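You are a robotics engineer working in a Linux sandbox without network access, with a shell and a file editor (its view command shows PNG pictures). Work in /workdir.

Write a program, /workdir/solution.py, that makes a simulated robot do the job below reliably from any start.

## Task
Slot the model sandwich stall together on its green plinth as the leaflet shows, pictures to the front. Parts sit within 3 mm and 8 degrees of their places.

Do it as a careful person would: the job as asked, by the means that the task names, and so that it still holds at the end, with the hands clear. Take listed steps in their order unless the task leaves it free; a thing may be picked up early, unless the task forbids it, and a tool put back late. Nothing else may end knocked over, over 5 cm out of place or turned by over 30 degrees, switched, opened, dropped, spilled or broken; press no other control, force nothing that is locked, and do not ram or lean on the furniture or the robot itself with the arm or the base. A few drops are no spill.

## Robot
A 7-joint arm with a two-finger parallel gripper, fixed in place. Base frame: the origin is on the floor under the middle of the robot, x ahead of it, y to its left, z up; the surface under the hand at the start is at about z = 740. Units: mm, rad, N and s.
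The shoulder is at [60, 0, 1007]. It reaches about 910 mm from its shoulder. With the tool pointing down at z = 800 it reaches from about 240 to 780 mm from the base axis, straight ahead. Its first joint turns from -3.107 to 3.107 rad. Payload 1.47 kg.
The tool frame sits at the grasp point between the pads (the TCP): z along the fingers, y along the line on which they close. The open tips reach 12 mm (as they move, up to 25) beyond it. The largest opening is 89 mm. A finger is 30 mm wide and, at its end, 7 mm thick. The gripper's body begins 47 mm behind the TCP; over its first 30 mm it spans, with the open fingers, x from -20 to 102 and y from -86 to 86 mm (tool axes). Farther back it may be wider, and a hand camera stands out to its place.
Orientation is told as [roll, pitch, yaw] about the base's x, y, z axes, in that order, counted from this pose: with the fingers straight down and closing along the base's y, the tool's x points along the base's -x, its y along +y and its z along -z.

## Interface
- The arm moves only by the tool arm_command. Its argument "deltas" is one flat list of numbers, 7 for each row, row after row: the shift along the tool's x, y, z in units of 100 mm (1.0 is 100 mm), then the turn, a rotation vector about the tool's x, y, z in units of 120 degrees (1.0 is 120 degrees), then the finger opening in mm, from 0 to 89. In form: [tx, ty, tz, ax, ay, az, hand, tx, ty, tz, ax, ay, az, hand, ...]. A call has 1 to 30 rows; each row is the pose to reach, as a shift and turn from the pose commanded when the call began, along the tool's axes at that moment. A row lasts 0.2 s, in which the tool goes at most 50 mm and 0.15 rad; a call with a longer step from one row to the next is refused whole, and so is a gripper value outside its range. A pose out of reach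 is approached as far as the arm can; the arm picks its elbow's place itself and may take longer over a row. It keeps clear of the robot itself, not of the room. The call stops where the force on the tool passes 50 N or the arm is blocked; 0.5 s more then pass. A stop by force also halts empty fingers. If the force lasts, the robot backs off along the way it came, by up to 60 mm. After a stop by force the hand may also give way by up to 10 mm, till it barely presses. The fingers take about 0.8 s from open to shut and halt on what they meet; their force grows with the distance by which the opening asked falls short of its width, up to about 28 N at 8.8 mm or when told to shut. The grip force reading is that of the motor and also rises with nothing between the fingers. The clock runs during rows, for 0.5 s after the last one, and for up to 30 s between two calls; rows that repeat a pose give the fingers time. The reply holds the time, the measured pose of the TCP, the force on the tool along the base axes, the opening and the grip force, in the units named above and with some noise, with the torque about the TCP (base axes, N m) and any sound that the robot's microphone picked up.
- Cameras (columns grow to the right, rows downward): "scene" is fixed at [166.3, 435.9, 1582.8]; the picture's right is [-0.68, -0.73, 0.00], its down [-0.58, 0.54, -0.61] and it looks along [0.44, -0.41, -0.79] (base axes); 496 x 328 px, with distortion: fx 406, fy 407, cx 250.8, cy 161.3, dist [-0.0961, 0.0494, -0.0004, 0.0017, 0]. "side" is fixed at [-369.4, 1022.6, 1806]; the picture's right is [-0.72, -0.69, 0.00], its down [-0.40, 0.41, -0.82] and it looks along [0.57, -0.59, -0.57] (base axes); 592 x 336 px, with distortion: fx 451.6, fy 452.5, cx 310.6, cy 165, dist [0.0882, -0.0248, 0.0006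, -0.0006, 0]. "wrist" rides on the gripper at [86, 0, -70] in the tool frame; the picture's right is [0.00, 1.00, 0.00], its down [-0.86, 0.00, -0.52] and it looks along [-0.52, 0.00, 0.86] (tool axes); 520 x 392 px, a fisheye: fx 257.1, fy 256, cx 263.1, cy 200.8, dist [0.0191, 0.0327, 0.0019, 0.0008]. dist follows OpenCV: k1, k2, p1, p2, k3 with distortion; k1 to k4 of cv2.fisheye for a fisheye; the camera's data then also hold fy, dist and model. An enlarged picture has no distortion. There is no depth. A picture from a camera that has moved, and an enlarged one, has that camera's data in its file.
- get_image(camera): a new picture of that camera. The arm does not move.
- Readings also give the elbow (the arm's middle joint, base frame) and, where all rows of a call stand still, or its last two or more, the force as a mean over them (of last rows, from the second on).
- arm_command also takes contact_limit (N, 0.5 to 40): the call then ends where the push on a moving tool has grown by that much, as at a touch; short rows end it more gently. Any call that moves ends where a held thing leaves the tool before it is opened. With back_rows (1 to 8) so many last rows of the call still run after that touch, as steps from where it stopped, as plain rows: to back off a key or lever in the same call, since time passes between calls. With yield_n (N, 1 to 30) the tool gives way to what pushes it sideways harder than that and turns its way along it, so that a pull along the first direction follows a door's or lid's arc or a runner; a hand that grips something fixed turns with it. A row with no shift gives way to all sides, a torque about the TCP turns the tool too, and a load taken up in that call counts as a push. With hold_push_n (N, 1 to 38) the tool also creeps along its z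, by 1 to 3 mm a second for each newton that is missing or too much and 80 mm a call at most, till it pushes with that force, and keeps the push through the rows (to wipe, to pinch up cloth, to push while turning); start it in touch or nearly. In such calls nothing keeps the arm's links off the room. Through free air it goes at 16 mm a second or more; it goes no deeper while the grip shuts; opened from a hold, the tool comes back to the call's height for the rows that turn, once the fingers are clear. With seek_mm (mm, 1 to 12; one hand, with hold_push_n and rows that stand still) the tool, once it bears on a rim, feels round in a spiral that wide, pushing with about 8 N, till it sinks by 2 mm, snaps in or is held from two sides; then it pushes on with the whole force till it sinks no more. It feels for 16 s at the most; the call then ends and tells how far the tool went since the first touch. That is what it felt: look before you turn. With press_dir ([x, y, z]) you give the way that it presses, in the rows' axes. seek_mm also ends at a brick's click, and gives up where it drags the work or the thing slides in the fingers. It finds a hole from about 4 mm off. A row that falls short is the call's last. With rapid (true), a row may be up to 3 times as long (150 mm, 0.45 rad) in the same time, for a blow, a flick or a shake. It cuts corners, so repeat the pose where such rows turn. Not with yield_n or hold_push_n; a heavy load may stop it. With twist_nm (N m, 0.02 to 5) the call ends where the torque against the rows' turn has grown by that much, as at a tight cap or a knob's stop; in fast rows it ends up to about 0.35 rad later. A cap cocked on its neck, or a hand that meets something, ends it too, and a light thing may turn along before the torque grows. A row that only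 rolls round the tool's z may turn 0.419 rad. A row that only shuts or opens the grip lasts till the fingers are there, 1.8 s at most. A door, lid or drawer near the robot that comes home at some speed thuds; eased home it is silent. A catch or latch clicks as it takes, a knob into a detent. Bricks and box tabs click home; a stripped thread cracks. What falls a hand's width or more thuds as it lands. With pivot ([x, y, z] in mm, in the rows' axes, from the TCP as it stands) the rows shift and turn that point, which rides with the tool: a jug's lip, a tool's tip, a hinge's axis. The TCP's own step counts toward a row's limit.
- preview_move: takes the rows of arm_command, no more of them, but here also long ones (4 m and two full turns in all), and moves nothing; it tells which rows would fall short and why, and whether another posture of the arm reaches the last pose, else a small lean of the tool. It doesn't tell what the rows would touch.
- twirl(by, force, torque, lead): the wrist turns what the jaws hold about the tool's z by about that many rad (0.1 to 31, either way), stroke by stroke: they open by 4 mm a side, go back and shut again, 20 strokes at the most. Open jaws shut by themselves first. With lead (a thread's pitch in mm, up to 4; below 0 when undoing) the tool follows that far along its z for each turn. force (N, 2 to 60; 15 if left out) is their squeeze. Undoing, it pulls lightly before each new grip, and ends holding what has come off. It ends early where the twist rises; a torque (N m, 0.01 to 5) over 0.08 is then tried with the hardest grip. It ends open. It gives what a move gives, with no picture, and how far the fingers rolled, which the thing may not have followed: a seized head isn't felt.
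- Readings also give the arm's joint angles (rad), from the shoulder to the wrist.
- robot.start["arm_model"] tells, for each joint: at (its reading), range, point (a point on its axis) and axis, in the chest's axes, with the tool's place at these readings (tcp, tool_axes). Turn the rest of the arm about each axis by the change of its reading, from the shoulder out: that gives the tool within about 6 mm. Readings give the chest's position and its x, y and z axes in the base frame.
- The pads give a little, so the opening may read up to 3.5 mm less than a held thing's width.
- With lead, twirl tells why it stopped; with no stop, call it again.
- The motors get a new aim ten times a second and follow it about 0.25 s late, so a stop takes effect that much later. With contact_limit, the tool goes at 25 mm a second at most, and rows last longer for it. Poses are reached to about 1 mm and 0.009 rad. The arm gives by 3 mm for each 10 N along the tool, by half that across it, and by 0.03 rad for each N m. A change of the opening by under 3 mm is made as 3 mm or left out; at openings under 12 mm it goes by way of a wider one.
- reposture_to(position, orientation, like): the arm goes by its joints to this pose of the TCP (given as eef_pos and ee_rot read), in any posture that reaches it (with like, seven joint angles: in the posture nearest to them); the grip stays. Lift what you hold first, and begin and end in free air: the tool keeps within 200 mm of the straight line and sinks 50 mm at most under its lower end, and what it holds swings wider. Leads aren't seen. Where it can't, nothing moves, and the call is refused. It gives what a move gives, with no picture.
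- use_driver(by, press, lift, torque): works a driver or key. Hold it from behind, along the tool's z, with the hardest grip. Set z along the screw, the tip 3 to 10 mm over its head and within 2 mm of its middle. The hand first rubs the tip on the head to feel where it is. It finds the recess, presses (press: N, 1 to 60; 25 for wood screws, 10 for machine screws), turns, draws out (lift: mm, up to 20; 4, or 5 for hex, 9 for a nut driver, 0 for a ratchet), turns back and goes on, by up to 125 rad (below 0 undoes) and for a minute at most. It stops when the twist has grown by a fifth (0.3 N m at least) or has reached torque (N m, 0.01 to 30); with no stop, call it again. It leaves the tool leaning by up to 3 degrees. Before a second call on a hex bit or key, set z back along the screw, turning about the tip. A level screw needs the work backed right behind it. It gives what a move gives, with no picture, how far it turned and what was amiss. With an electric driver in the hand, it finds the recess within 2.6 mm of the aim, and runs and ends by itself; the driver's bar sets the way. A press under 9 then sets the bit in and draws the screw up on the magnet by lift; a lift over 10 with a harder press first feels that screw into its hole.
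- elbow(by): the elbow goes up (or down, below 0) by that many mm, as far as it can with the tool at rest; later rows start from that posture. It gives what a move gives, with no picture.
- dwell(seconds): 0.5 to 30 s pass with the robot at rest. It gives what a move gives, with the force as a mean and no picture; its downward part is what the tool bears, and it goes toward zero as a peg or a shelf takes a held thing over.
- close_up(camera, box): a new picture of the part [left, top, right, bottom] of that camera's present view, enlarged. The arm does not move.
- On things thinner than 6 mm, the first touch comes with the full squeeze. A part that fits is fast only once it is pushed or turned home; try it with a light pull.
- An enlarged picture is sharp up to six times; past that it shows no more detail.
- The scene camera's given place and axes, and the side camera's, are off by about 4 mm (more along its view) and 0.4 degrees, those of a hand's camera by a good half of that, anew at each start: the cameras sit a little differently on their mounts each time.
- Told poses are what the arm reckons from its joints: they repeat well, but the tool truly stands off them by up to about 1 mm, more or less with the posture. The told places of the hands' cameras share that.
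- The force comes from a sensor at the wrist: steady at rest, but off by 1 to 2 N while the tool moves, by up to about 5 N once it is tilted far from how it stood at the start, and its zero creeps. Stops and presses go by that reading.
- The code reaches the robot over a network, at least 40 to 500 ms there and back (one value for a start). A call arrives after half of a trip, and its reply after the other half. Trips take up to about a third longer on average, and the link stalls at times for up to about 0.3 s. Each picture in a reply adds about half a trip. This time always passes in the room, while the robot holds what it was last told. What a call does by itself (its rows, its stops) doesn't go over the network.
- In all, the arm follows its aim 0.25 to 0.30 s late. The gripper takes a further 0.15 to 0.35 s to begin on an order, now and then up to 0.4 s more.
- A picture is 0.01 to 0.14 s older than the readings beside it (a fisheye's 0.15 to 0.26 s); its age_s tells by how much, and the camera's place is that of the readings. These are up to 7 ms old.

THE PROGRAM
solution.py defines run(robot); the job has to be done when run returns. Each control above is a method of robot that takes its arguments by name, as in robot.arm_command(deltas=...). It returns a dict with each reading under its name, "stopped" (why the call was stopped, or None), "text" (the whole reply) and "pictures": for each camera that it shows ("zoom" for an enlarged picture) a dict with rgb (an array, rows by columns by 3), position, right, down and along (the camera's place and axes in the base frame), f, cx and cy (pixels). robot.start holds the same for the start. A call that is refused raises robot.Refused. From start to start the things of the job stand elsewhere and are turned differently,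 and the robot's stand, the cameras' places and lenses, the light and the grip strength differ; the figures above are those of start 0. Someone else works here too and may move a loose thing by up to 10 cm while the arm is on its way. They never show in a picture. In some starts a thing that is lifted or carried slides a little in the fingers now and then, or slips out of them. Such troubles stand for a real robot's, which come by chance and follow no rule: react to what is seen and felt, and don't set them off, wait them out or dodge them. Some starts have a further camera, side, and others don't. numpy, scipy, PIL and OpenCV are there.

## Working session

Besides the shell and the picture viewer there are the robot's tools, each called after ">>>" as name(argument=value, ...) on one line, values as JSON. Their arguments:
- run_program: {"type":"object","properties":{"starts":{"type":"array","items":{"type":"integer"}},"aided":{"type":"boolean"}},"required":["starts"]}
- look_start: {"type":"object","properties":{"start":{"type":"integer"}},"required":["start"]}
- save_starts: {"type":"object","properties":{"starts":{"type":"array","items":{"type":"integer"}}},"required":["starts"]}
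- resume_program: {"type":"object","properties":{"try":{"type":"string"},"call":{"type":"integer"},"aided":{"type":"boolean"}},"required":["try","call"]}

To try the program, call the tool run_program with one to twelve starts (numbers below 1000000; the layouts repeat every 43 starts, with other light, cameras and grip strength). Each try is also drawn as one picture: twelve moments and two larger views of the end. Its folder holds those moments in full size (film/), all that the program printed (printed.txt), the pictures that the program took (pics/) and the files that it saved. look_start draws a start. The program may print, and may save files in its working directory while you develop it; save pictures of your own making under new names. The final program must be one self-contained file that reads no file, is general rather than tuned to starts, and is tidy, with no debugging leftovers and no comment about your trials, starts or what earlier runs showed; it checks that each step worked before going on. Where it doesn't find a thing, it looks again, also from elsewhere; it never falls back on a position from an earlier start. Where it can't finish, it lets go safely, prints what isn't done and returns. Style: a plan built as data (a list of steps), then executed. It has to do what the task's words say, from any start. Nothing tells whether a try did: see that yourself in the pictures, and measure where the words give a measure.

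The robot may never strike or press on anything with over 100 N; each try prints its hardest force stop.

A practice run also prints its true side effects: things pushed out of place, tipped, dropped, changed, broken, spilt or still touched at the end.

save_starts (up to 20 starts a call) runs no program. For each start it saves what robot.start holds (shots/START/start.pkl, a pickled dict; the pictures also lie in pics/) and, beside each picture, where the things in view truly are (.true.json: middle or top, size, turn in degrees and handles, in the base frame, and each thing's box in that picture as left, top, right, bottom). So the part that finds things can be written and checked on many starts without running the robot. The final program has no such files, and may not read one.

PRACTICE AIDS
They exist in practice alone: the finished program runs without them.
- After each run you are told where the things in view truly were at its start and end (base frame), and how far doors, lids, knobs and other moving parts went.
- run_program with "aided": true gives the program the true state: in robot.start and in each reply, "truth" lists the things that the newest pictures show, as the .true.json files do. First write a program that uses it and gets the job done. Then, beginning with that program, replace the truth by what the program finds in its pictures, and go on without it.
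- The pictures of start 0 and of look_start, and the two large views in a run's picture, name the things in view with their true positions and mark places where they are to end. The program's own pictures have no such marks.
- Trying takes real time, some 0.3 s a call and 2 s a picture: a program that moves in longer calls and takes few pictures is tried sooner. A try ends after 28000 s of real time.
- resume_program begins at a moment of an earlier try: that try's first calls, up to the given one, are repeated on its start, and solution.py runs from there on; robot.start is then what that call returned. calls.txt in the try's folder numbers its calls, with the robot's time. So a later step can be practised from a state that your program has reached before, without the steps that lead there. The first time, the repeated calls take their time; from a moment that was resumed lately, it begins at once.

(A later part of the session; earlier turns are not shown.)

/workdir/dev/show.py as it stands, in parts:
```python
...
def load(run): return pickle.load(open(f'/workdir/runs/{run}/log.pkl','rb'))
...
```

View /workdir/m.png

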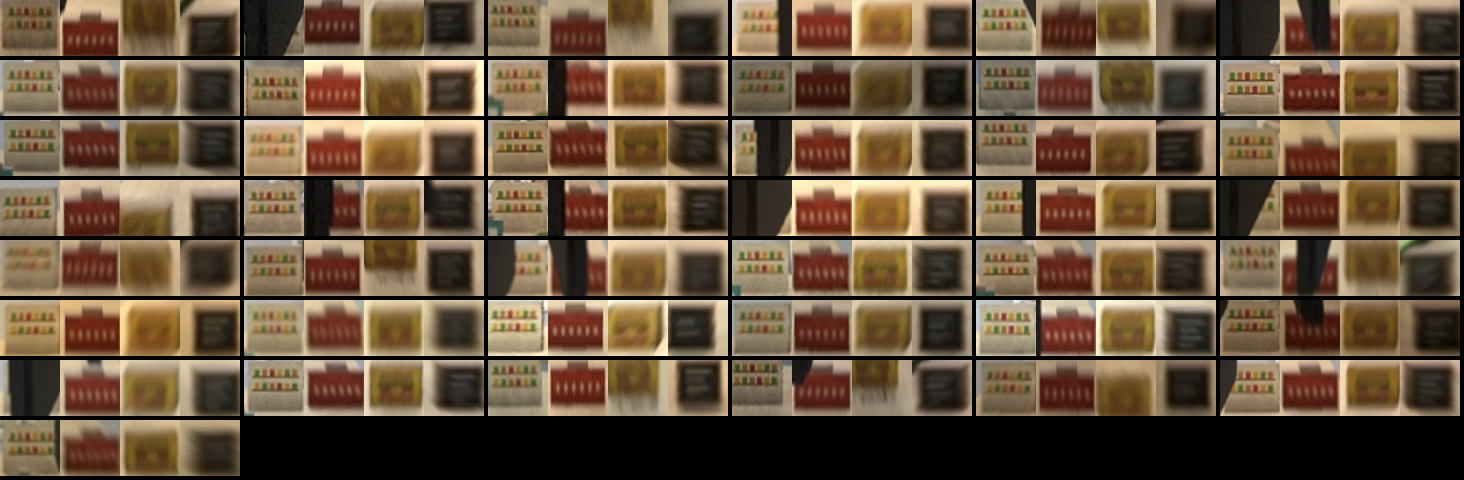

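```bash
cd /workdir && ls -la . dev runs
```

```text
.:
total 1896
drwxr-xr-x  7 agent agent   4096 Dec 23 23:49 .
drwxr-xr-x 22 root  root    4096 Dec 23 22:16 ..
drwxr-xr-x  2 agent agent   4096 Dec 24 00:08 dev
-rw-r--r--  1 agent agent 973136 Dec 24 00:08 m.png
-rw-r--r--  1 agent agent 919752 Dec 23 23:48 m2.png
drwxr-xr-x  2 agent agent   4096 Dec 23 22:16 pics
drwxr-xr-x  9 agent agent   4096 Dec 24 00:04 runs
drwxr-xr-x 62 agent agent   4096 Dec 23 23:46 shots
-rw-r--r--  1 agent agent   5984 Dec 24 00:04 solution.py
drwxr-xr-x  3 agent agent   4096 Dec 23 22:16 start0
-rw-r--r--  1 agent agent    586 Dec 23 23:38 tru.py

dev:
total 64
drwxr-xr-x 2 agent agent 4096 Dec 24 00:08 .
drwxr-xr-x 7 agent agent 4096 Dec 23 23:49 ..
-rw-r--r-- 1 agent agent 2975 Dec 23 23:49 base.py
-rw-r--r-- 1 agent agent 2601 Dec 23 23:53 fit0.py
-rw-r--r-- 1 agent agent 2334 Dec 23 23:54 kin0.py
-rw-r--r-- 1 agent agent 1189 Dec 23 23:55 kin_only.py
-rw-r--r-- 1 agent agent  607 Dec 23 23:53 m2.py
-rw-r--r-- 1 agent agent  430 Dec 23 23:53 m3.py
-rw-r--r-- 1 agent agent  404 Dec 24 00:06 m4.py
-rw-r--r-- 1 agent agent  832 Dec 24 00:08 m5.py
-rw-r--r-- 1 agent agent 1369 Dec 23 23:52 meas.py
-rw-r--r-- 1 agent agent  997 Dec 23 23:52 show.py
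-rw-r--r-- 1 agent agent 1308 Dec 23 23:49 survey.py
-rw-r--r-- 1 agent agent 1896 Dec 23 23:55 t1.py
-rw-r--r-- 1 agent agent 1129 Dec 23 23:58 t2.py
-rw-r--r-- 1 agent agent 1820 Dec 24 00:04 t3.py

runs:
total 36
drwxr-xr-x 9 agent agent 4096 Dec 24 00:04 .
drwxr-xr-x 7 agent agent 4096 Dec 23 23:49 ..
drwxr-xr-x 3 agent agent 4096 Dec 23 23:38 002_start1
drwxr-xr-x 4 agent agent 4096 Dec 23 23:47 005_start2
drwxr-xr-x 4 agent agent 4096 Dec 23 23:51 006_start2
drwxr-xr-x 4 agent agent 4096 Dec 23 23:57 007_start2
drwxr-xr-x 4 agent agent 4096 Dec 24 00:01 008_start2
drwxr-xr-x 4 agent agent 4096 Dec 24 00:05 009_start26
drwxr-xr-x 4 agent agent 4096 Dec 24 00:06 009_start8
```

```bash
cd /workdir && for f in dev/base.py dev/kin0.py dev/show.py dev/fit0.py dev/meas.py tru.py; do echo "=== $f"; cat $f; done
```

```text
=== dev/base.py
import numpy as np, pickle, cv2
from scipy.spatial.transform import Rotation as Rot
R0=np.diag([-1.,1,-1])
def Rrpy(r): return Rot.from_euler('xyz',r).as_matrix()@R0
def Rz(d): return Rot.from_euler('z',d,degrees=True).as_matrix()
def Ry(d): return Rot.from_euler('y',d,degrees=True).as_matrix()
def Rx(d): return Rot.from_euler('x',d,degrees=True).as_matrix()
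def tool(yaw=0,pitch=0): return Rz(yaw)@Ry(pitch)@R0
def project(c,P):
    P=np.atleast_2d(np.asarray(P,float))
    A=np.array([c['right'],c['down'],c['along']],float); q=(P-np.array(c['position']))@A.T
    x=q[:,0]/q[:,2]; y=q[:,1]/q[:,2]; m=c.get('model')
    if m=='fisheye':
        r=np.hypot(q[:,0],q[:,1])+1e-12; t=np.arctan2(r,q[:,2]); k=c['dist']
        td=t*(1+k[0]*t**2+k[1]*t**4+k[2]*t**6+k[3]*t**8); x=q[:,0]/r*td; y=q[:,1]/r*td
    elif m=='radial':
        k1,k2,p1,p2,k3=c['dist']; r2=x*x+y*y; s=1+k1*r2+k2*r2*r2+k3*r2**3
        x,y=x*s+2*p1*x*y+p2*(r2+2*x*x), y*s+p1*(r2+2*y*y)+2*p2*x*y
    return np.c_[c['f']*x+c['cx'],c.get('fy',c['f'])*y+c['cy']]
class Arm:
    def __init__(s,robot):
        s.r=robot; s.last=robot.start; s.log=[]
        s.p=np.array(s.last['eef_pos'],float); s.R=Rrpy(s.last['ee_rot']); s.g=89
        s.cams=dict(robot.start['pictures'])
        if 'wrist' in s.cams:
            w=s.cams['wrist']; s.cp=s.R.T@(w['position']-s.p); s.cR=s.R.T@np.array([w['right'],w['down'],w['along']]).T
    def move(s,p=None,R=None,g=None,step=40,hold=0,**kw):
        p=s.p if p is None else np.array(p,float); R=s.R if R is None else R; g=s.g if g is None else g
        rv=Rot.from_matrix(s.R.T@R).as_rotvec(); d=s.R.T@(p-s.p)
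        n=int(max(1,np.ceil(np.linalg.norm(d)/step),np.ceil(np.linalg.norm(rv)/0.14)))
        rows=[]
        for i in list(range(1,n+1))+[n]*hold: rows+=list(d*i/n/100)+list(rv*i/n/(2*np.pi/3))+[g]
        s.last=L=s.r.arm_command(deltas=[float(x) for x in rows],**kw)
        s.p=p;s.R=R;s.g=g
        print('mv',np.round(p,1),'->',L['eef_pos'],L['ee_rot'],'F',L['ft_force'],'gap',L['finger_gap'],L['grip_force'],L['stopped'],L['joint angles'])
        return L
    def wristcam(s):
        c=dict(s.cams['wrist']); p=np.array(s.last['eef_pos']); R=Rrpy(s.last['ee_rot'])
        c['position']=p+R@s.cp; c['right'],c['down'],c['along']=(R@s.cR).T
        return c
    def zoom(s,P,rad,cam='wrist',tag=''):
        c=s.wristcam() if cam=='wrist' else s.cams[cam]
        P=np.array(P,float); uv=project(c,P)[0]; h=c['f']*rad/np.linalg.norm(P-c['position'])
        H,W=c['rgb'].shape[:2]
        b=[max(0,uv[0]-h),max(0,uv[1]-h),min(W,uv[0]+h),min(H,uv[1]+h)]
        L=s.r.close_up(camera=cam,box=[int(round(x)) for x in b])
        s.log.append((tag,L)); z=L['pictures']['zoom']
        print('zoom',tag,np.round(b),z['f'],z['cx'],z['cy'],z['rgb'].shape)
        return z
    def pic(s,cam='wrist',tag=''):
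        L=s.r.get_image(camera=cam); s.log.append((tag,L)); return L['pictures'][cam]
    def save(s): pickle.dump(s.log,open('log.pkl','wb'))
=== dev/kin0.py
import sys; sys.path.insert(0,'/workdir/dev')
from base import *
from scipy.optimize import least_squares
class Kin:
    def __init__(s,start):
        m=start['arm_model']; s.o=np.array(start['chest position'],float)
        s.at=np.array(m['at']); s.lim=np.array(m['range']); s.pt=np.array(m['point'])+s.o
        s.ax=np.array(m['axis']); s.ax/=np.linalg.norm(s.ax,axis=1)[:,None]
        s.p0=np.array(m['tcp'])+s.o; s.R0=Rot.from_matrix(np.array(m['tool_axes']).T).as_matrix()
    def fk(s,q):
        Rs=Rot.from_rotvec(s.ax*(np.asarray(q)-s.at)[:,None]).as_matrix(); R=np.eye(3); t=np.zeros(3); pts=[]; axs=[]
        for i in range(7):
            pts.append(R@s.pt[i]+t); axs.append(R@s.ax[i]); t=t+R@(s.pt[i]-Rs[i]@s.pt[i]); R=R@Rs[i]
        return R@s.p0+t,R@s.R0,np.array(pts),np.array(axs)
    def ik(s,p,R,q0=None):
        az=np.arctan2(p[1],p[0]-60); yaw=np.arctan2(-R[0,1],R[1,1])
        if q0 is None: q0=np.array([az,.3,0,1.5,0,1.2,np.clip((2*np.pi+az-yaw)%(2*np.pi)-np.pi,-2.8,2.8)])
        lo=s.lim[:,0]+.15; hi=s.lim[:,1]-.15; lo[3]=0.62
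        def f(q):
            a,B,_,_=s.fk(q); return np.r_[a-p,300*Rot.from_matrix(B@R.T).as_rotvec(),q[2]*.3]
        r=least_squares(f,np.clip(q0,lo+1e-3,hi-1e-3),bounds=(lo,hi),max_nfev=60); return r.x,np.linalg.norm(r.fun[:6])
if __name__=='__main__':
    st=pickle.load(open('/workdir/shots/2/start.pkl','rb')); K=Kin(st)
    import re
    for ln in [l for l in open('/workdir/runs/006_start2/printed.txt') if l.startswith('mv')][::5]:
        v=[eval(x) for x in re.findall(r'\[[^\]]*,[^\]]*\]',ln)]; t=''; L={'eef_pos':v[0],'ee_rot':v[1],'joint angles':v[3]}
        p,R,_,_=K.fk(L['joint angles']); print(t,np.round(p-L['eef_pos'],1),np.round(Rot.from_matrix(R@Rrpy(L['ee_rot']).T).as_rotvec(),4))
    G=dict(back=(685,315,842),sideB=(600,355,842),sideA=(685,-125,842),roof=(680,167,800),counter=(680,40,790),dark=(685,-50,835),pale=(600,275,825),panel=(600,-85,800))
    for o in [(50,100),(50,50),(50,0),(50,-100),(0,100)]:
        for n,g in G.items():
            sg=1 if g[1]+o[1]>0 else -1
            for t in range(0,80,5):
                ok=all(K.ik(np.array(g)+[o[0],o[1],dz],Rx(sg*t)@tool(-90*sg))[1]<.3 for dz in(0,20))
                if ok: break
            if t: print(o,n,t,np.round(K.ik(np.array(g)+[o[0],o[1],0],Rx(sg*t)@tool(-90*sg))[0],2))
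=== dev/show.py
import pickle,sys,cv2,numpy as np
def load(run): return pickle.load(open(f'/workdir/runs/{run}/log.pkl','rb'))
def mosaic(ims,cols,size=520,out='/workdir/m.png'):
    t=[]
    for tag,im in ims:
        s=size/max(im.shape[:2]); im=cv2.resize(im,None,fx=s,fy=s,interpolation=cv2.INTER_AREA if s<1 else cv2.INTER_CUBIC)
        c=np.zeros((size,size,3),np.uint8); c[:im.shape[0],:im.shape[1]]=im[:size,:size]
        cv2.putText(c,str(tag),(4,16),0,0.5,(255,255,0),1); t.append(c)
    while len(t)%cols: t.append(t[0]*0)
    cv2.imwrite(out,np.vstack([np.hstack(t[i:i+cols]) for i in range(0,len(t),cols)])[:,:,::-1])
def pic(L): return list(L['pictures'].values())[0] if 'pictures' in L else L
if __name__=='__main__':
    log=load(sys.argv[1]); cols=int(sys.argv[2]); size=int(sys.argv[3]); sel=sys.argv[4:]
    mosaic([(t,np.ascontiguousarray(pic(L)['rgb'][::-1,::-1] if pic(L)['rgb'].shape[1]==520 else pic(L)['rgb'])) for t,L in log if not sel or any(t.startswith(s) for s in sel)],cols,size)
=== dev/fit0.py
import sys; sys.path.insert(0,'/workdir/dev')
from meas import *
from scipy.optimize import least_squares
from scipy.ndimage import map_coordinates, gaussian_filter1d
def edge_off(c,A,B,N,ch,rng=3.,n=15,sign=1,trim=0.12):
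    """offset (mm along N) of the edge along segment AB, per sample"""
    A,B,N=map(lambda x:np.array(x,float),(A,B,N))
    t=np.linspace(trim,1-trim,n); s=np.arange(-rng,rng+1e-6,0.04); w=np.linspace(-.5,.5,5)*(1-2*trim)/n
    P=A+(t[:,None,None,None]+w[None,:,None,None])*(B-A)+s[None,None,:,None]*N
    uv=project(c,P.reshape(-1,3)); pr=map_coordinates(ch,[uv[:,1],uv[:,0]],order=3,mode='nearest').reshape(n,5,-1).mean(1)
    g=gaussian_filter1d(pr,5,order=1,axis=1); g=g*sign if sign else abs(g)
    return A+t[:,None]*(B-A)+s[g.argmax(1)][:,None]*N, s[g.argmax(1)]
def moved(c,x):
    c=dict(c); R=Rot.from_rotvec(x[3:]).as_matrix(); c['position']=c['position']+x[:3]
    for k in('right','down','along'): c[k]=R@c[k]
    return c
def rectsegs(cx,cy,w,h):
    return [((cx-w/2,cy-h/2),(cx-w/2,cy+h/2),(-1,0)),((cx+w/2,cy-h/2),(cx+w/2,cy+h/2),(1,0)),((cx-w/2,cy-h/2),(cx+w/2,cy-h/2),(0,-1)),((cx-w/2,cy+h/2),(cx+w/2,cy+h/2),(0,1))]
def ray(c,uv):
    return np.c_[(uv[:,0]-c['cx'])/c['f'],(uv[:,1]-c['cy'])/c['f'],np.ones(len(uv))]@np.array([c['right'],c['down'],c['along']])
def hit(c,uv,z):
    d=ray(c,uv); return c['position']+d*((z-c['position'][2])/d[:,2])[:,None]
if __name__=='__main__':
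    L={t:pic(l) for t,l in load('006_start2')}
    W=lambda p:np.array([550+p[1],65-p[0],772.]); V=lambda n:np.array([n[1],-n[0],0.])
    c=L['plinth']; im=c['rgb'].astype(float); gr=im[...,1]-im[...,0]
    obs=[]
    for a,b,n in rectsegs(0,0,210,120):
        P,o=edge_off(c,W(a),W(b),V(n),gr,4,25,-1); print(np.round(o,1)); obs.append((project(c,P),W(a),V(n)))
    f=lambda x:np.concatenate([(hit(moved(c,x),uv,772)-a)@n for uv,a,n in obs]+[x[3:]*30])
    r=least_squares(f,np.zeros(6),loss='soft_l1',f_scale=.1); print(r.x,np.std(r.fun))
    S=dict(back=(-40,45,56,3),sl=(-87,22,3,26),sr=(7,22,3,26),front=(-40,-2,42,3),tree=(66,28,13,3),hole=(58,-31,8,8),chalk=(-78,-42,18,3))
    for t in ['plinth','stall','grass','chalk']:
        c=moved(L[t],r.x); g=c['rgb'].astype(float).mean(2)
        for k,s in S.items():
            uv=project(c,[W(s[:2])])[0]
            if not(30<uv[0]<490 and 30<uv[1]<490): continue
            o=[np.median(edge_off(c,W(a),W(b),V(n),g,1.4,7,1,.2)[1]) for a,b,n in rectsegs(*s)]
            print(t,k,'c',np.round([s[0]+(o[1]-o[0])/2,s[1]+(o[3]-o[2])/2],2),'size',np.round([s[2]+o[0]+o[1],s[3]+o[2]+o[3]],2))
    np.save('/tmp/x6.npy',r.x)
=== dev/meas.py
import sys; sys.path.insert(0,'/workdir/dev')
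from base import *
from show import *
def rect(c,O,U,V,ur,vr,res=8,grid=10):
    us=np.arange(ur[0],ur[1],1/res); vs=np.arange(vr[1],vr[0],-1/res)
    uu,vv=np.meshgrid(us,vs); P=np.array(O,float)+uu[...,None]*np.array(U)+vv[...,None]*np.array(V)
    uv=project(c,P.reshape(-1,3)).astype(np.float32).reshape(*uu.shape,2)
    im=cv2.remap(c['rgb'],uv[...,0],uv[...,1],cv2.INTER_CUBIC)
    if grid:
        im=np.clip((im/255.)**0.7*255,0,255).astype(np.uint8); ov=im.copy()
        for u in range(int(np.ceil(ur[0]/grid))*grid,int(ur[1])+1,grid):
            x=int(round((u-ur[0])*res)); cv2.line(ov,(x,0),(x,im.shape[0]),(0,255,255),1); cv2.putText(im,str(u),(x+2,12),0,0.4,(0,0,255),1)
        for v in range(int(np.ceil(vr[0]/grid))*grid,int(vr[1])+1,grid):
            y=int(round((vr[1]-v)*res)); cv2.line(ov,(0,y),(im.shape[1],y),(0,255,255),1); cv2.putText(im,str(v),(2,y-2),0,0.4,(0,0,255),1)
        im=cv2.addWeighted(im,0.7,ov,0.3,0)
    return im
def tile(ims,cols,out='/workdir/m.png'):
    rows=[]
    for i in range(0,len(ims),cols):
        r=ims[i:i+cols]; h=max(x.shape[0] for x in r)
        rows.append(np.hstack([np.pad(x,((0,h-x.shape[0]),(0,4),(0,0))) for x in r]))
    w=max(r.shape[1] for r in rows)
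    cv2.imwrite(out,np.vstack([np.pad(r,((0,4),(0,w-r.shape[1]),(0,0))) for r in rows])[:,:,::-1])
=== tru.py
import json,glob,sys
def truth(s):
    out={}
    for f in glob.glob(f'shots/{s}/pics/*.true.json'):
        for t in json.load(open(f))['things']:
            out[(t['name'],tuple(t.get('centre',[])))]=t
    return [out[k] for k in sorted(out)]
if __name__=='__main__':
    for s in map(int,sys.argv[1:]):
        print('--',s)
        for t in truth(s):
            print('  ',t['name'],t.get('centre'),t.get('size'),t.get('yaw'),t.get('tilt'),t.get('foot_top_z'),{k:v for k,v in t.items() if k not in('name','centre','size','yaw','tilt','foot_top_z','box','corners','own_corners')})
```

View /workdir/start0/pics/000_scene.png

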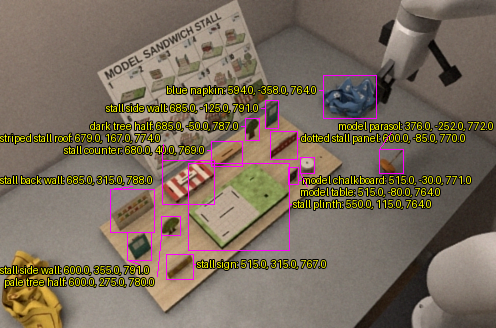

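View /workdir/start0/pics/000_wrist.png

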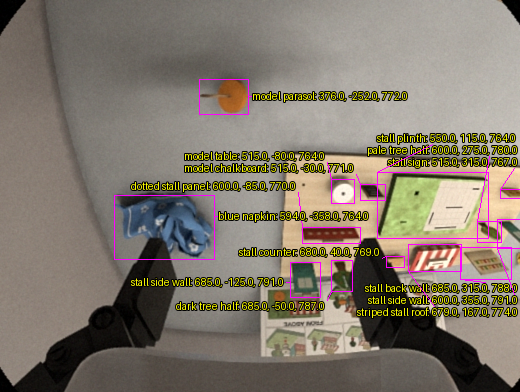

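```bash
cd /workdir && python3 tru.py 0 2 26 && python3 - <<'E'
import pickle
st=pickle.load(open('shots/2/start.pkl','rb'))
for k,v in st.items():
    if k=='pictures':
        for c,p in v.items(): print(c,{a:(b if a!='rgb' else b.shape) for a,b in p.items()})
    else: print(k,v)
E
python3 dev/show.py 006_start2 4 400; cat shots/2/pics/000_scene.true.json | head -c 2500
```

```text
-- 0
   blue napkin [594.0, -358.0, 764.0] None None None None {'top_z': 798.0, 'lies_open': 0.25}
   dark tree half [685.0, -50.0, 787.0] [48.0, 3.0, 81.0] -90.0 0 [746.0, 827.0] {}
   dotted stall panel [600.0, -85.0, 770.0] [96.0, 3.0, 48.0] -90.0 0 [746.0, 794.0] {}
   model chalkboard [515.0, -30.0, 771.0] [28.0, 3.0, 50.0] -90.0 0 [746.0, 796.0] {}
   model parasol [376.0, -252.0, 772.0] [46.0, 46.0, 77.0] 0.0 144 [724.0, 820.0] {}
   model table [515.0, -80.0, 764.0] [34.0, 34.0, 37.0] -90.0 0 [746.0, 783.0] {}
   pale tree half [600.0, 275.0, 780.0] [48.0, 3.0, 72.0] -90.0 0 [744.0, 816.0] {}
   stall back wall [685.0, 315.0, 788.0] [96.0, 3.0, 84.0] -90.0 0 [746.0, 830.0] {}
   stall counter [680.0, 40.0, 769.0] [86.0, 24.0, 6.0] -90.0 0 [766.0, 772.0] {}
   stall plinth [550.0, 115.0, 764.0] [210.0, 120.0, 16.0] -90.0 0 [756.0, 772.0] {}
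   stall side wall [600.0, 355.0, 791.0] [42.0, 3.0, 90.0] -90.0 0 [746.0, 836.0] {}
   stall side wall [685.0, -125.0, 791.0] [42.0, 3.0, 90.0] -90.0 0 [746.0, 836.0] {}
   stall sign [515.0, 315.0, 767.0] [62.0, 3.0, 42.0] -90.0 0 [746.0, 788.0] {}
   striped stall roof [679.0, 167.0, 774.0] [116.0, 58.0, 22.0] -90.0 0 [763.0, 785.0] {}
-- 2
   blue napkin [594.0, -408.0, 764.0] None None None None {'top_z': 798.0, 'lies_open': 0.25}
   dark tree half [685.0, -100.0, 787.0] [48.0, 3.0, 81.0] -90.0 0 [746.0, 827.0] {}
   dotted stall panel [600.0, -135.0, 770.0] [96.0, 3.0, 48.0] -90.0 0 [746.0, 794.0] {}
   model chalkboard [515.0, -80.0, 771.0] [28.0, 3.0, 50.0] -90.0 0 [746.0, 796.0] {}
   model parasol [515.0, -188.0, 783.0] [46.0, 46.0, 77.0] -90.0 1 [743.0, 822.0] {}
   model table [515.0, -130.0, 764.0] [34.0, 34.0, 37.0] -90.0 0 [746.0, 783.0] {}
   pale tree half [600.0, 225.0, 780.0] [48.0, 3.0, 72.0] -90.0 0 [744.0, 816.0] {}
   stall back wall [685.0, 265.0, 788.0] [96.0, 3.0, 84.0] -90.0 0 [746.0, 830.0] {}
   stall counter [680.0, -10.0, 769.0] [86.0, 24.0, 6.0] -90.0 0 [766.0, 772.0] {}
   stall plinth [550.0, 65.0, 764.0] [210.0, 120.0, 16.0] -90.0 0 [756.0, 772.0] {}
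   stall side wall [600.0, 305.0, 791.0] [42.0, 3.0, 90.0] -90.0 0 [746.0, 836.0] {}
   stall side wall [685.0, -175.0, 791.0] [42.0, 3.0, 90.0] -90.0 0 [746.0, 836.0] {}
   stall sign [515.0, 265.0, 767.0] [62.0, 3.0, 42.0] -90.0 0 [746.0, 788.0] {}
   striped stall roof [679.0, 117.0, 774.0] [116.0, 58.0, 22.0] -90.0 0 [763.0, 785.0] {}
-- 26
   dark tree half [685.0, -50.0, 787.0] [48.0, 3.0, 81.0] -90.0 0 [746.0, 827.0] {}
   dotted stall panel [600.0, -85.0, 770.0] [96.0, 3.0, 48.0] -90.0 0 [746.0, 794.0] {}
   model chalkboard [515.0, -30.0, 771.0] [28.0, 3.0, 50.0] -90.0 0 [746.0, 796.0] {}
   model parasol [509.0, -173.0, 765.0] [46.0, 46.0, 77.0] -54.0 51 [716.0, 813.0] {}
   model table [369.0, 46.0, 753.0] [34.0, 34.0, 37.0] -12.0 76 [727.0, 779.0] {}
   pale tree half [600.0, 275.0, 780.0] [48.0, 3.0, 72.0] -90.0 0 [744.0, 816.0] {}
   stall back wall [685.0, 315.0, 788.0] [96.0, 3.0, 84.0] -90.0 0 [746.0, 830.0] {}
   stall counter [680.0, 40.0, 769.0] [86.0, 24.0, 6.0] -90.0 0 [766.0, 772.0] {}
   stall parts board [595.0, 115.0, 756.0] [560.0, 260.0, 32.0] -90.0 0 [740.0, 772.0] {}
   stall plinth [550.0, 115.0, 764.0] [210.0, 120.0, 16.0] -90.0 0 [756.0, 772.0] {}
   stall side wall [600.0, 355.0, 791.0] [42.0, 3.0, 90.0] -90.0 0 [746.0, 836.0] {}
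   stall side wall [685.0, -125.0, 791.0] [42.0, 3.0, 90.0] -90.0 0 [746.0, 836.0] {}
   stall sign [515.0, 315.0, 767.0] [62.0, 3.0, 42.0] -90.0 0 [746.0, 788.0] {}
   striped stall roof [679.0, 167.0, 774.0] [116.0, 58.0, 22.0] -90.0 0 [763.0, 785.0] {}
stopped None
text time: 0.0
eef_pos: [407.1, -220.1, 1052.2]
ee_rot: [0.0, 0.0, 0.0]
ft_force: [0.0, 0.0, 0.0]
moment: [0.0, 0.0, 0.0]
finger_gap: 88.7
grip_force: 0.0
joint angles: [-0.721, -0.234, 0.138, 2.04, 0.033, 1.333, 2.548]
elbow: [52.0, 17.0, 1304.1]
chest position: [0.1, -0.1, 1006.8]
chest axes: [[1.0, 0.0, 0.0], [0.0, 1.0, 0.0], [0.0, 0.0, 1.0]]
time 0.0
eef_pos [407.1, -220.1, 1052.2]
ee_rot [0.0, 0.0, 0.0]
ft_force [0.0, 0.0, 0.0]
moment [0.0, 0.0, 0.0]
finger_gap 88.7
grip_force 0.0
joint angles [-0.721, -0.234, 0.138, 2.04, 0.033, 1.333, 2.548]
elbow [52.0, 17.0, 1304.1]
chest position [0.1, -0.1, 1006.8]
chest axes [[1.0, 0.0, 0.0], [0.0, 1.0, 0.0], [0.0, 0.0, 1.0]]
scene {'position': array([ 252.7,  551.9, 1464.1]), 'right': array([-0.8516, -0.5243,  0.    ]), 'down': array([-0.3727,  0.6054, -0.7033]), 'along': array([ 0.3687, -0.5989, -0.7109]), 'f': 386.3, 'cx': 250.8, 'cy': 161.3, 'fy': 387.2, 'dist': array([-0.0961,  0.0494, -0.0004,  0.0017,  0.    ]), 'model': 'radial', 'age_s': 0.046, 'rgb': (328, 496, 3)}
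wrist {'position': array([ 321.6, -219.9, 1122.5]), 'right': array([-7.e-04,  1.e+00,  2.e-04]), 'down': array([8.565e-01, 5.000e-04, 5.162e-01]), 'along': array([ 5.162e-01,  6.000e-04, -8.565e-01]), 'f': 257.1, 'cx': 263.1, 'cy': 200.8, 'fy': 256.0, 'dist': array([0.0191, 0.0327, 0.0019, 0.0008]), 'model': 'fisheye', 'age_s': 0.207, 'rgb': (392, 520, 3)}
side {'position': array([ -74.4, 1132.6, 1831.2]), 'right': array([-0.8623, -0.5065,  0.    ]), 'down': array([-0.3055,  0.5201, -0.7976]), 'along': array([ 0.404 , -0.6878, -0.6032]), 'f': 451.6, 'cx': 310.6, 'cy': 165.0, 'fy': 452.5, 'dist': array([ 0.0882, -0.0248,  0.0006, -0.0006,  0.    ]), 'model': 'radial', 'age_s': 0.046, 'rgb': (336, 592, 3)}
arm_model {'at': [-0.72082, -0.23457, 0.1384, 2.04012, 0.03281, 1.33326, 2.54818], 'range': [[-3.05433, 3.05433], [-2.02458, 2.05949], [-3.05433, 3.05433], [-0.05236, 3.15905], [-3.05433, 3.05433], [-1.65806, 3.10669], [-3.05433, 3.05433]], 'point': [[60.0, 0.0, 0.0], [60.0, 0.0, 0.0], [8.8, 45.0, 285.0], [51.6, 17.0, 297.1], [344.0, -177.3, 292.0], [344.0, -177.3, 292.0], [407.1, -219.9, 195.1]], 'axis': [[0.0, 0.0, 1.0], [0.66, 0.7513, 0.0], [-0.1747, 0.1534, 0.9726], [0.5528, 0.8327, -0.0321], [0.8057, -0.5439, -0.2346], [0.5595, 0.8289, -0.0002], [0.0005, -0.0006, -1.0]], 'slides': [False, False, False, False, False, False, False], 'tcp': [407.2, -220.0, 45.3], 'tool_axes': [[-1.0, 0.0004, -0.0005], [0.0004, 1.0, -0.0006], [0.0005, -0.0006, -1.0]]}
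{"time_s": 0.0, "things": [{"name": "stall back wall", "centre": [685.0, 265.0, 788.0], "size": [96.0, 3.0, 84.0], "yaw": -90.0, "tilt": 0, "foot_top_z": [746.0, 830.0], "box": [124, 201, 163, 254]}, {"name": "stall side wall", "centre": [600.0, 305.0, 791.0], "size": [42.0, 3.0, 90.0], "yaw": -90.0, "tilt": 0, "foot_top_z": [746.0, 836.0], "box": [152, 242, 173, 278]}, {"name": "stall side wall", "centre": [685.0, -175.0, 791.0], "size": [42.0, 3.0, 90.0], "yaw": -90.0, "tilt": 0, "foot_top_z": [746.0, 836.0], "box": [248, 104, 257, 132]}, {"name": "dotted stall panel", "centre": [600.0, -135.0, 770.0], "size": [96.0, 3.0, 48.0], "yaw": -90.0, "tilt": 0, "foot_top_z": [746.0, 794.0], "box": [262, 128, 281, 157]}, {"name": "model chalkboard", "centre": [515.0, -80.0, 771.0], "size": [28.0, 3.0, 50.0], "yaw": -90.0, "tilt": 0, "foot_top_z": [746.0, 796.0], "box": [287, 156, 294, 174]}, {"name": "dark tree half", "centre": [685.0, -100.0, 787.0], "size": [48.0, 3.0, 81.0], "yaw": -90.0, "tilt": 0, "foot_top_z": [746.0, 827.0], "box": [233, 122, 243, 145]}, {"name": "stall counter", "centre": [680.0, -10.0, 769.0], "size": [86.0, 24.0, 6.0], "yaw": -90.0, "tilt": 0, "foot_top_z": [766.0, 772.0], "box": [207, 147, 234, 173]}, {"name": "striped stall roof", "centre": [679.0, 117.0, 774.0], "size": [116.0, 58.0, 22.0], "yaw": -90.0, "tilt": 0, "foot_top_z": [763.0, 785.0], "box": [165, 170, 215, 214]}, {"name": "stall sign", "centre": [515.0, 265.0, 767.0], "size": [62.0, 3.0, 42.0], "yaw": -90.0, "tilt": 0, "foot_top_z": [746.0, 788.0], "box": [200, 256, 220, 287]}, {"name": "pale tree half", "centre": [600.0, 225.0, 780.0], "size": [48.0, 3.0, 72.0], "yaw": -90.0, "tilt": 0, "foot_top_z": [744.0, 816.0], "box": [181, 223, 195, 246]}, {"name": "model table", "centre": [515.0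, -130.0, 764.0], "size": [34.0, 34.0, 37.0], "yaw": -90.0, "tilt": 0, "foot_top_z": [746.0, 783.0], "box": [293, 147, 306, 162]}, {"name": "model parasol", "centre": [515.0, -188.0, 783.0], "size": [46.0, 46.0, 77.0], "yaw": -90.0, "tilt": 1, "foot_top_z": [743.0, 822.0], "box": [301, 128, 319, 148]}, {"name": "blue napkin", "centre": [594.0, -408.0, 764.0], "corners": [[547.0, -372.0, 749.0], [542.0, -510.0, 773.0], [655.0, -468.0, 779.0], [666.0, -366.0, 765.0]], "top_z": 798.0, "own_corners": [[649.0, -351.0, 779.0], [585.0, -361.0, 753.0], [542.0, -510.0, 773.0], [672.0, -435.0, 754.0]], "lies_open": 0.25, "box": [289, 76, 344, 111]}, {"name": "stall plinth", "centre": [550.0, 65.0, 764
```

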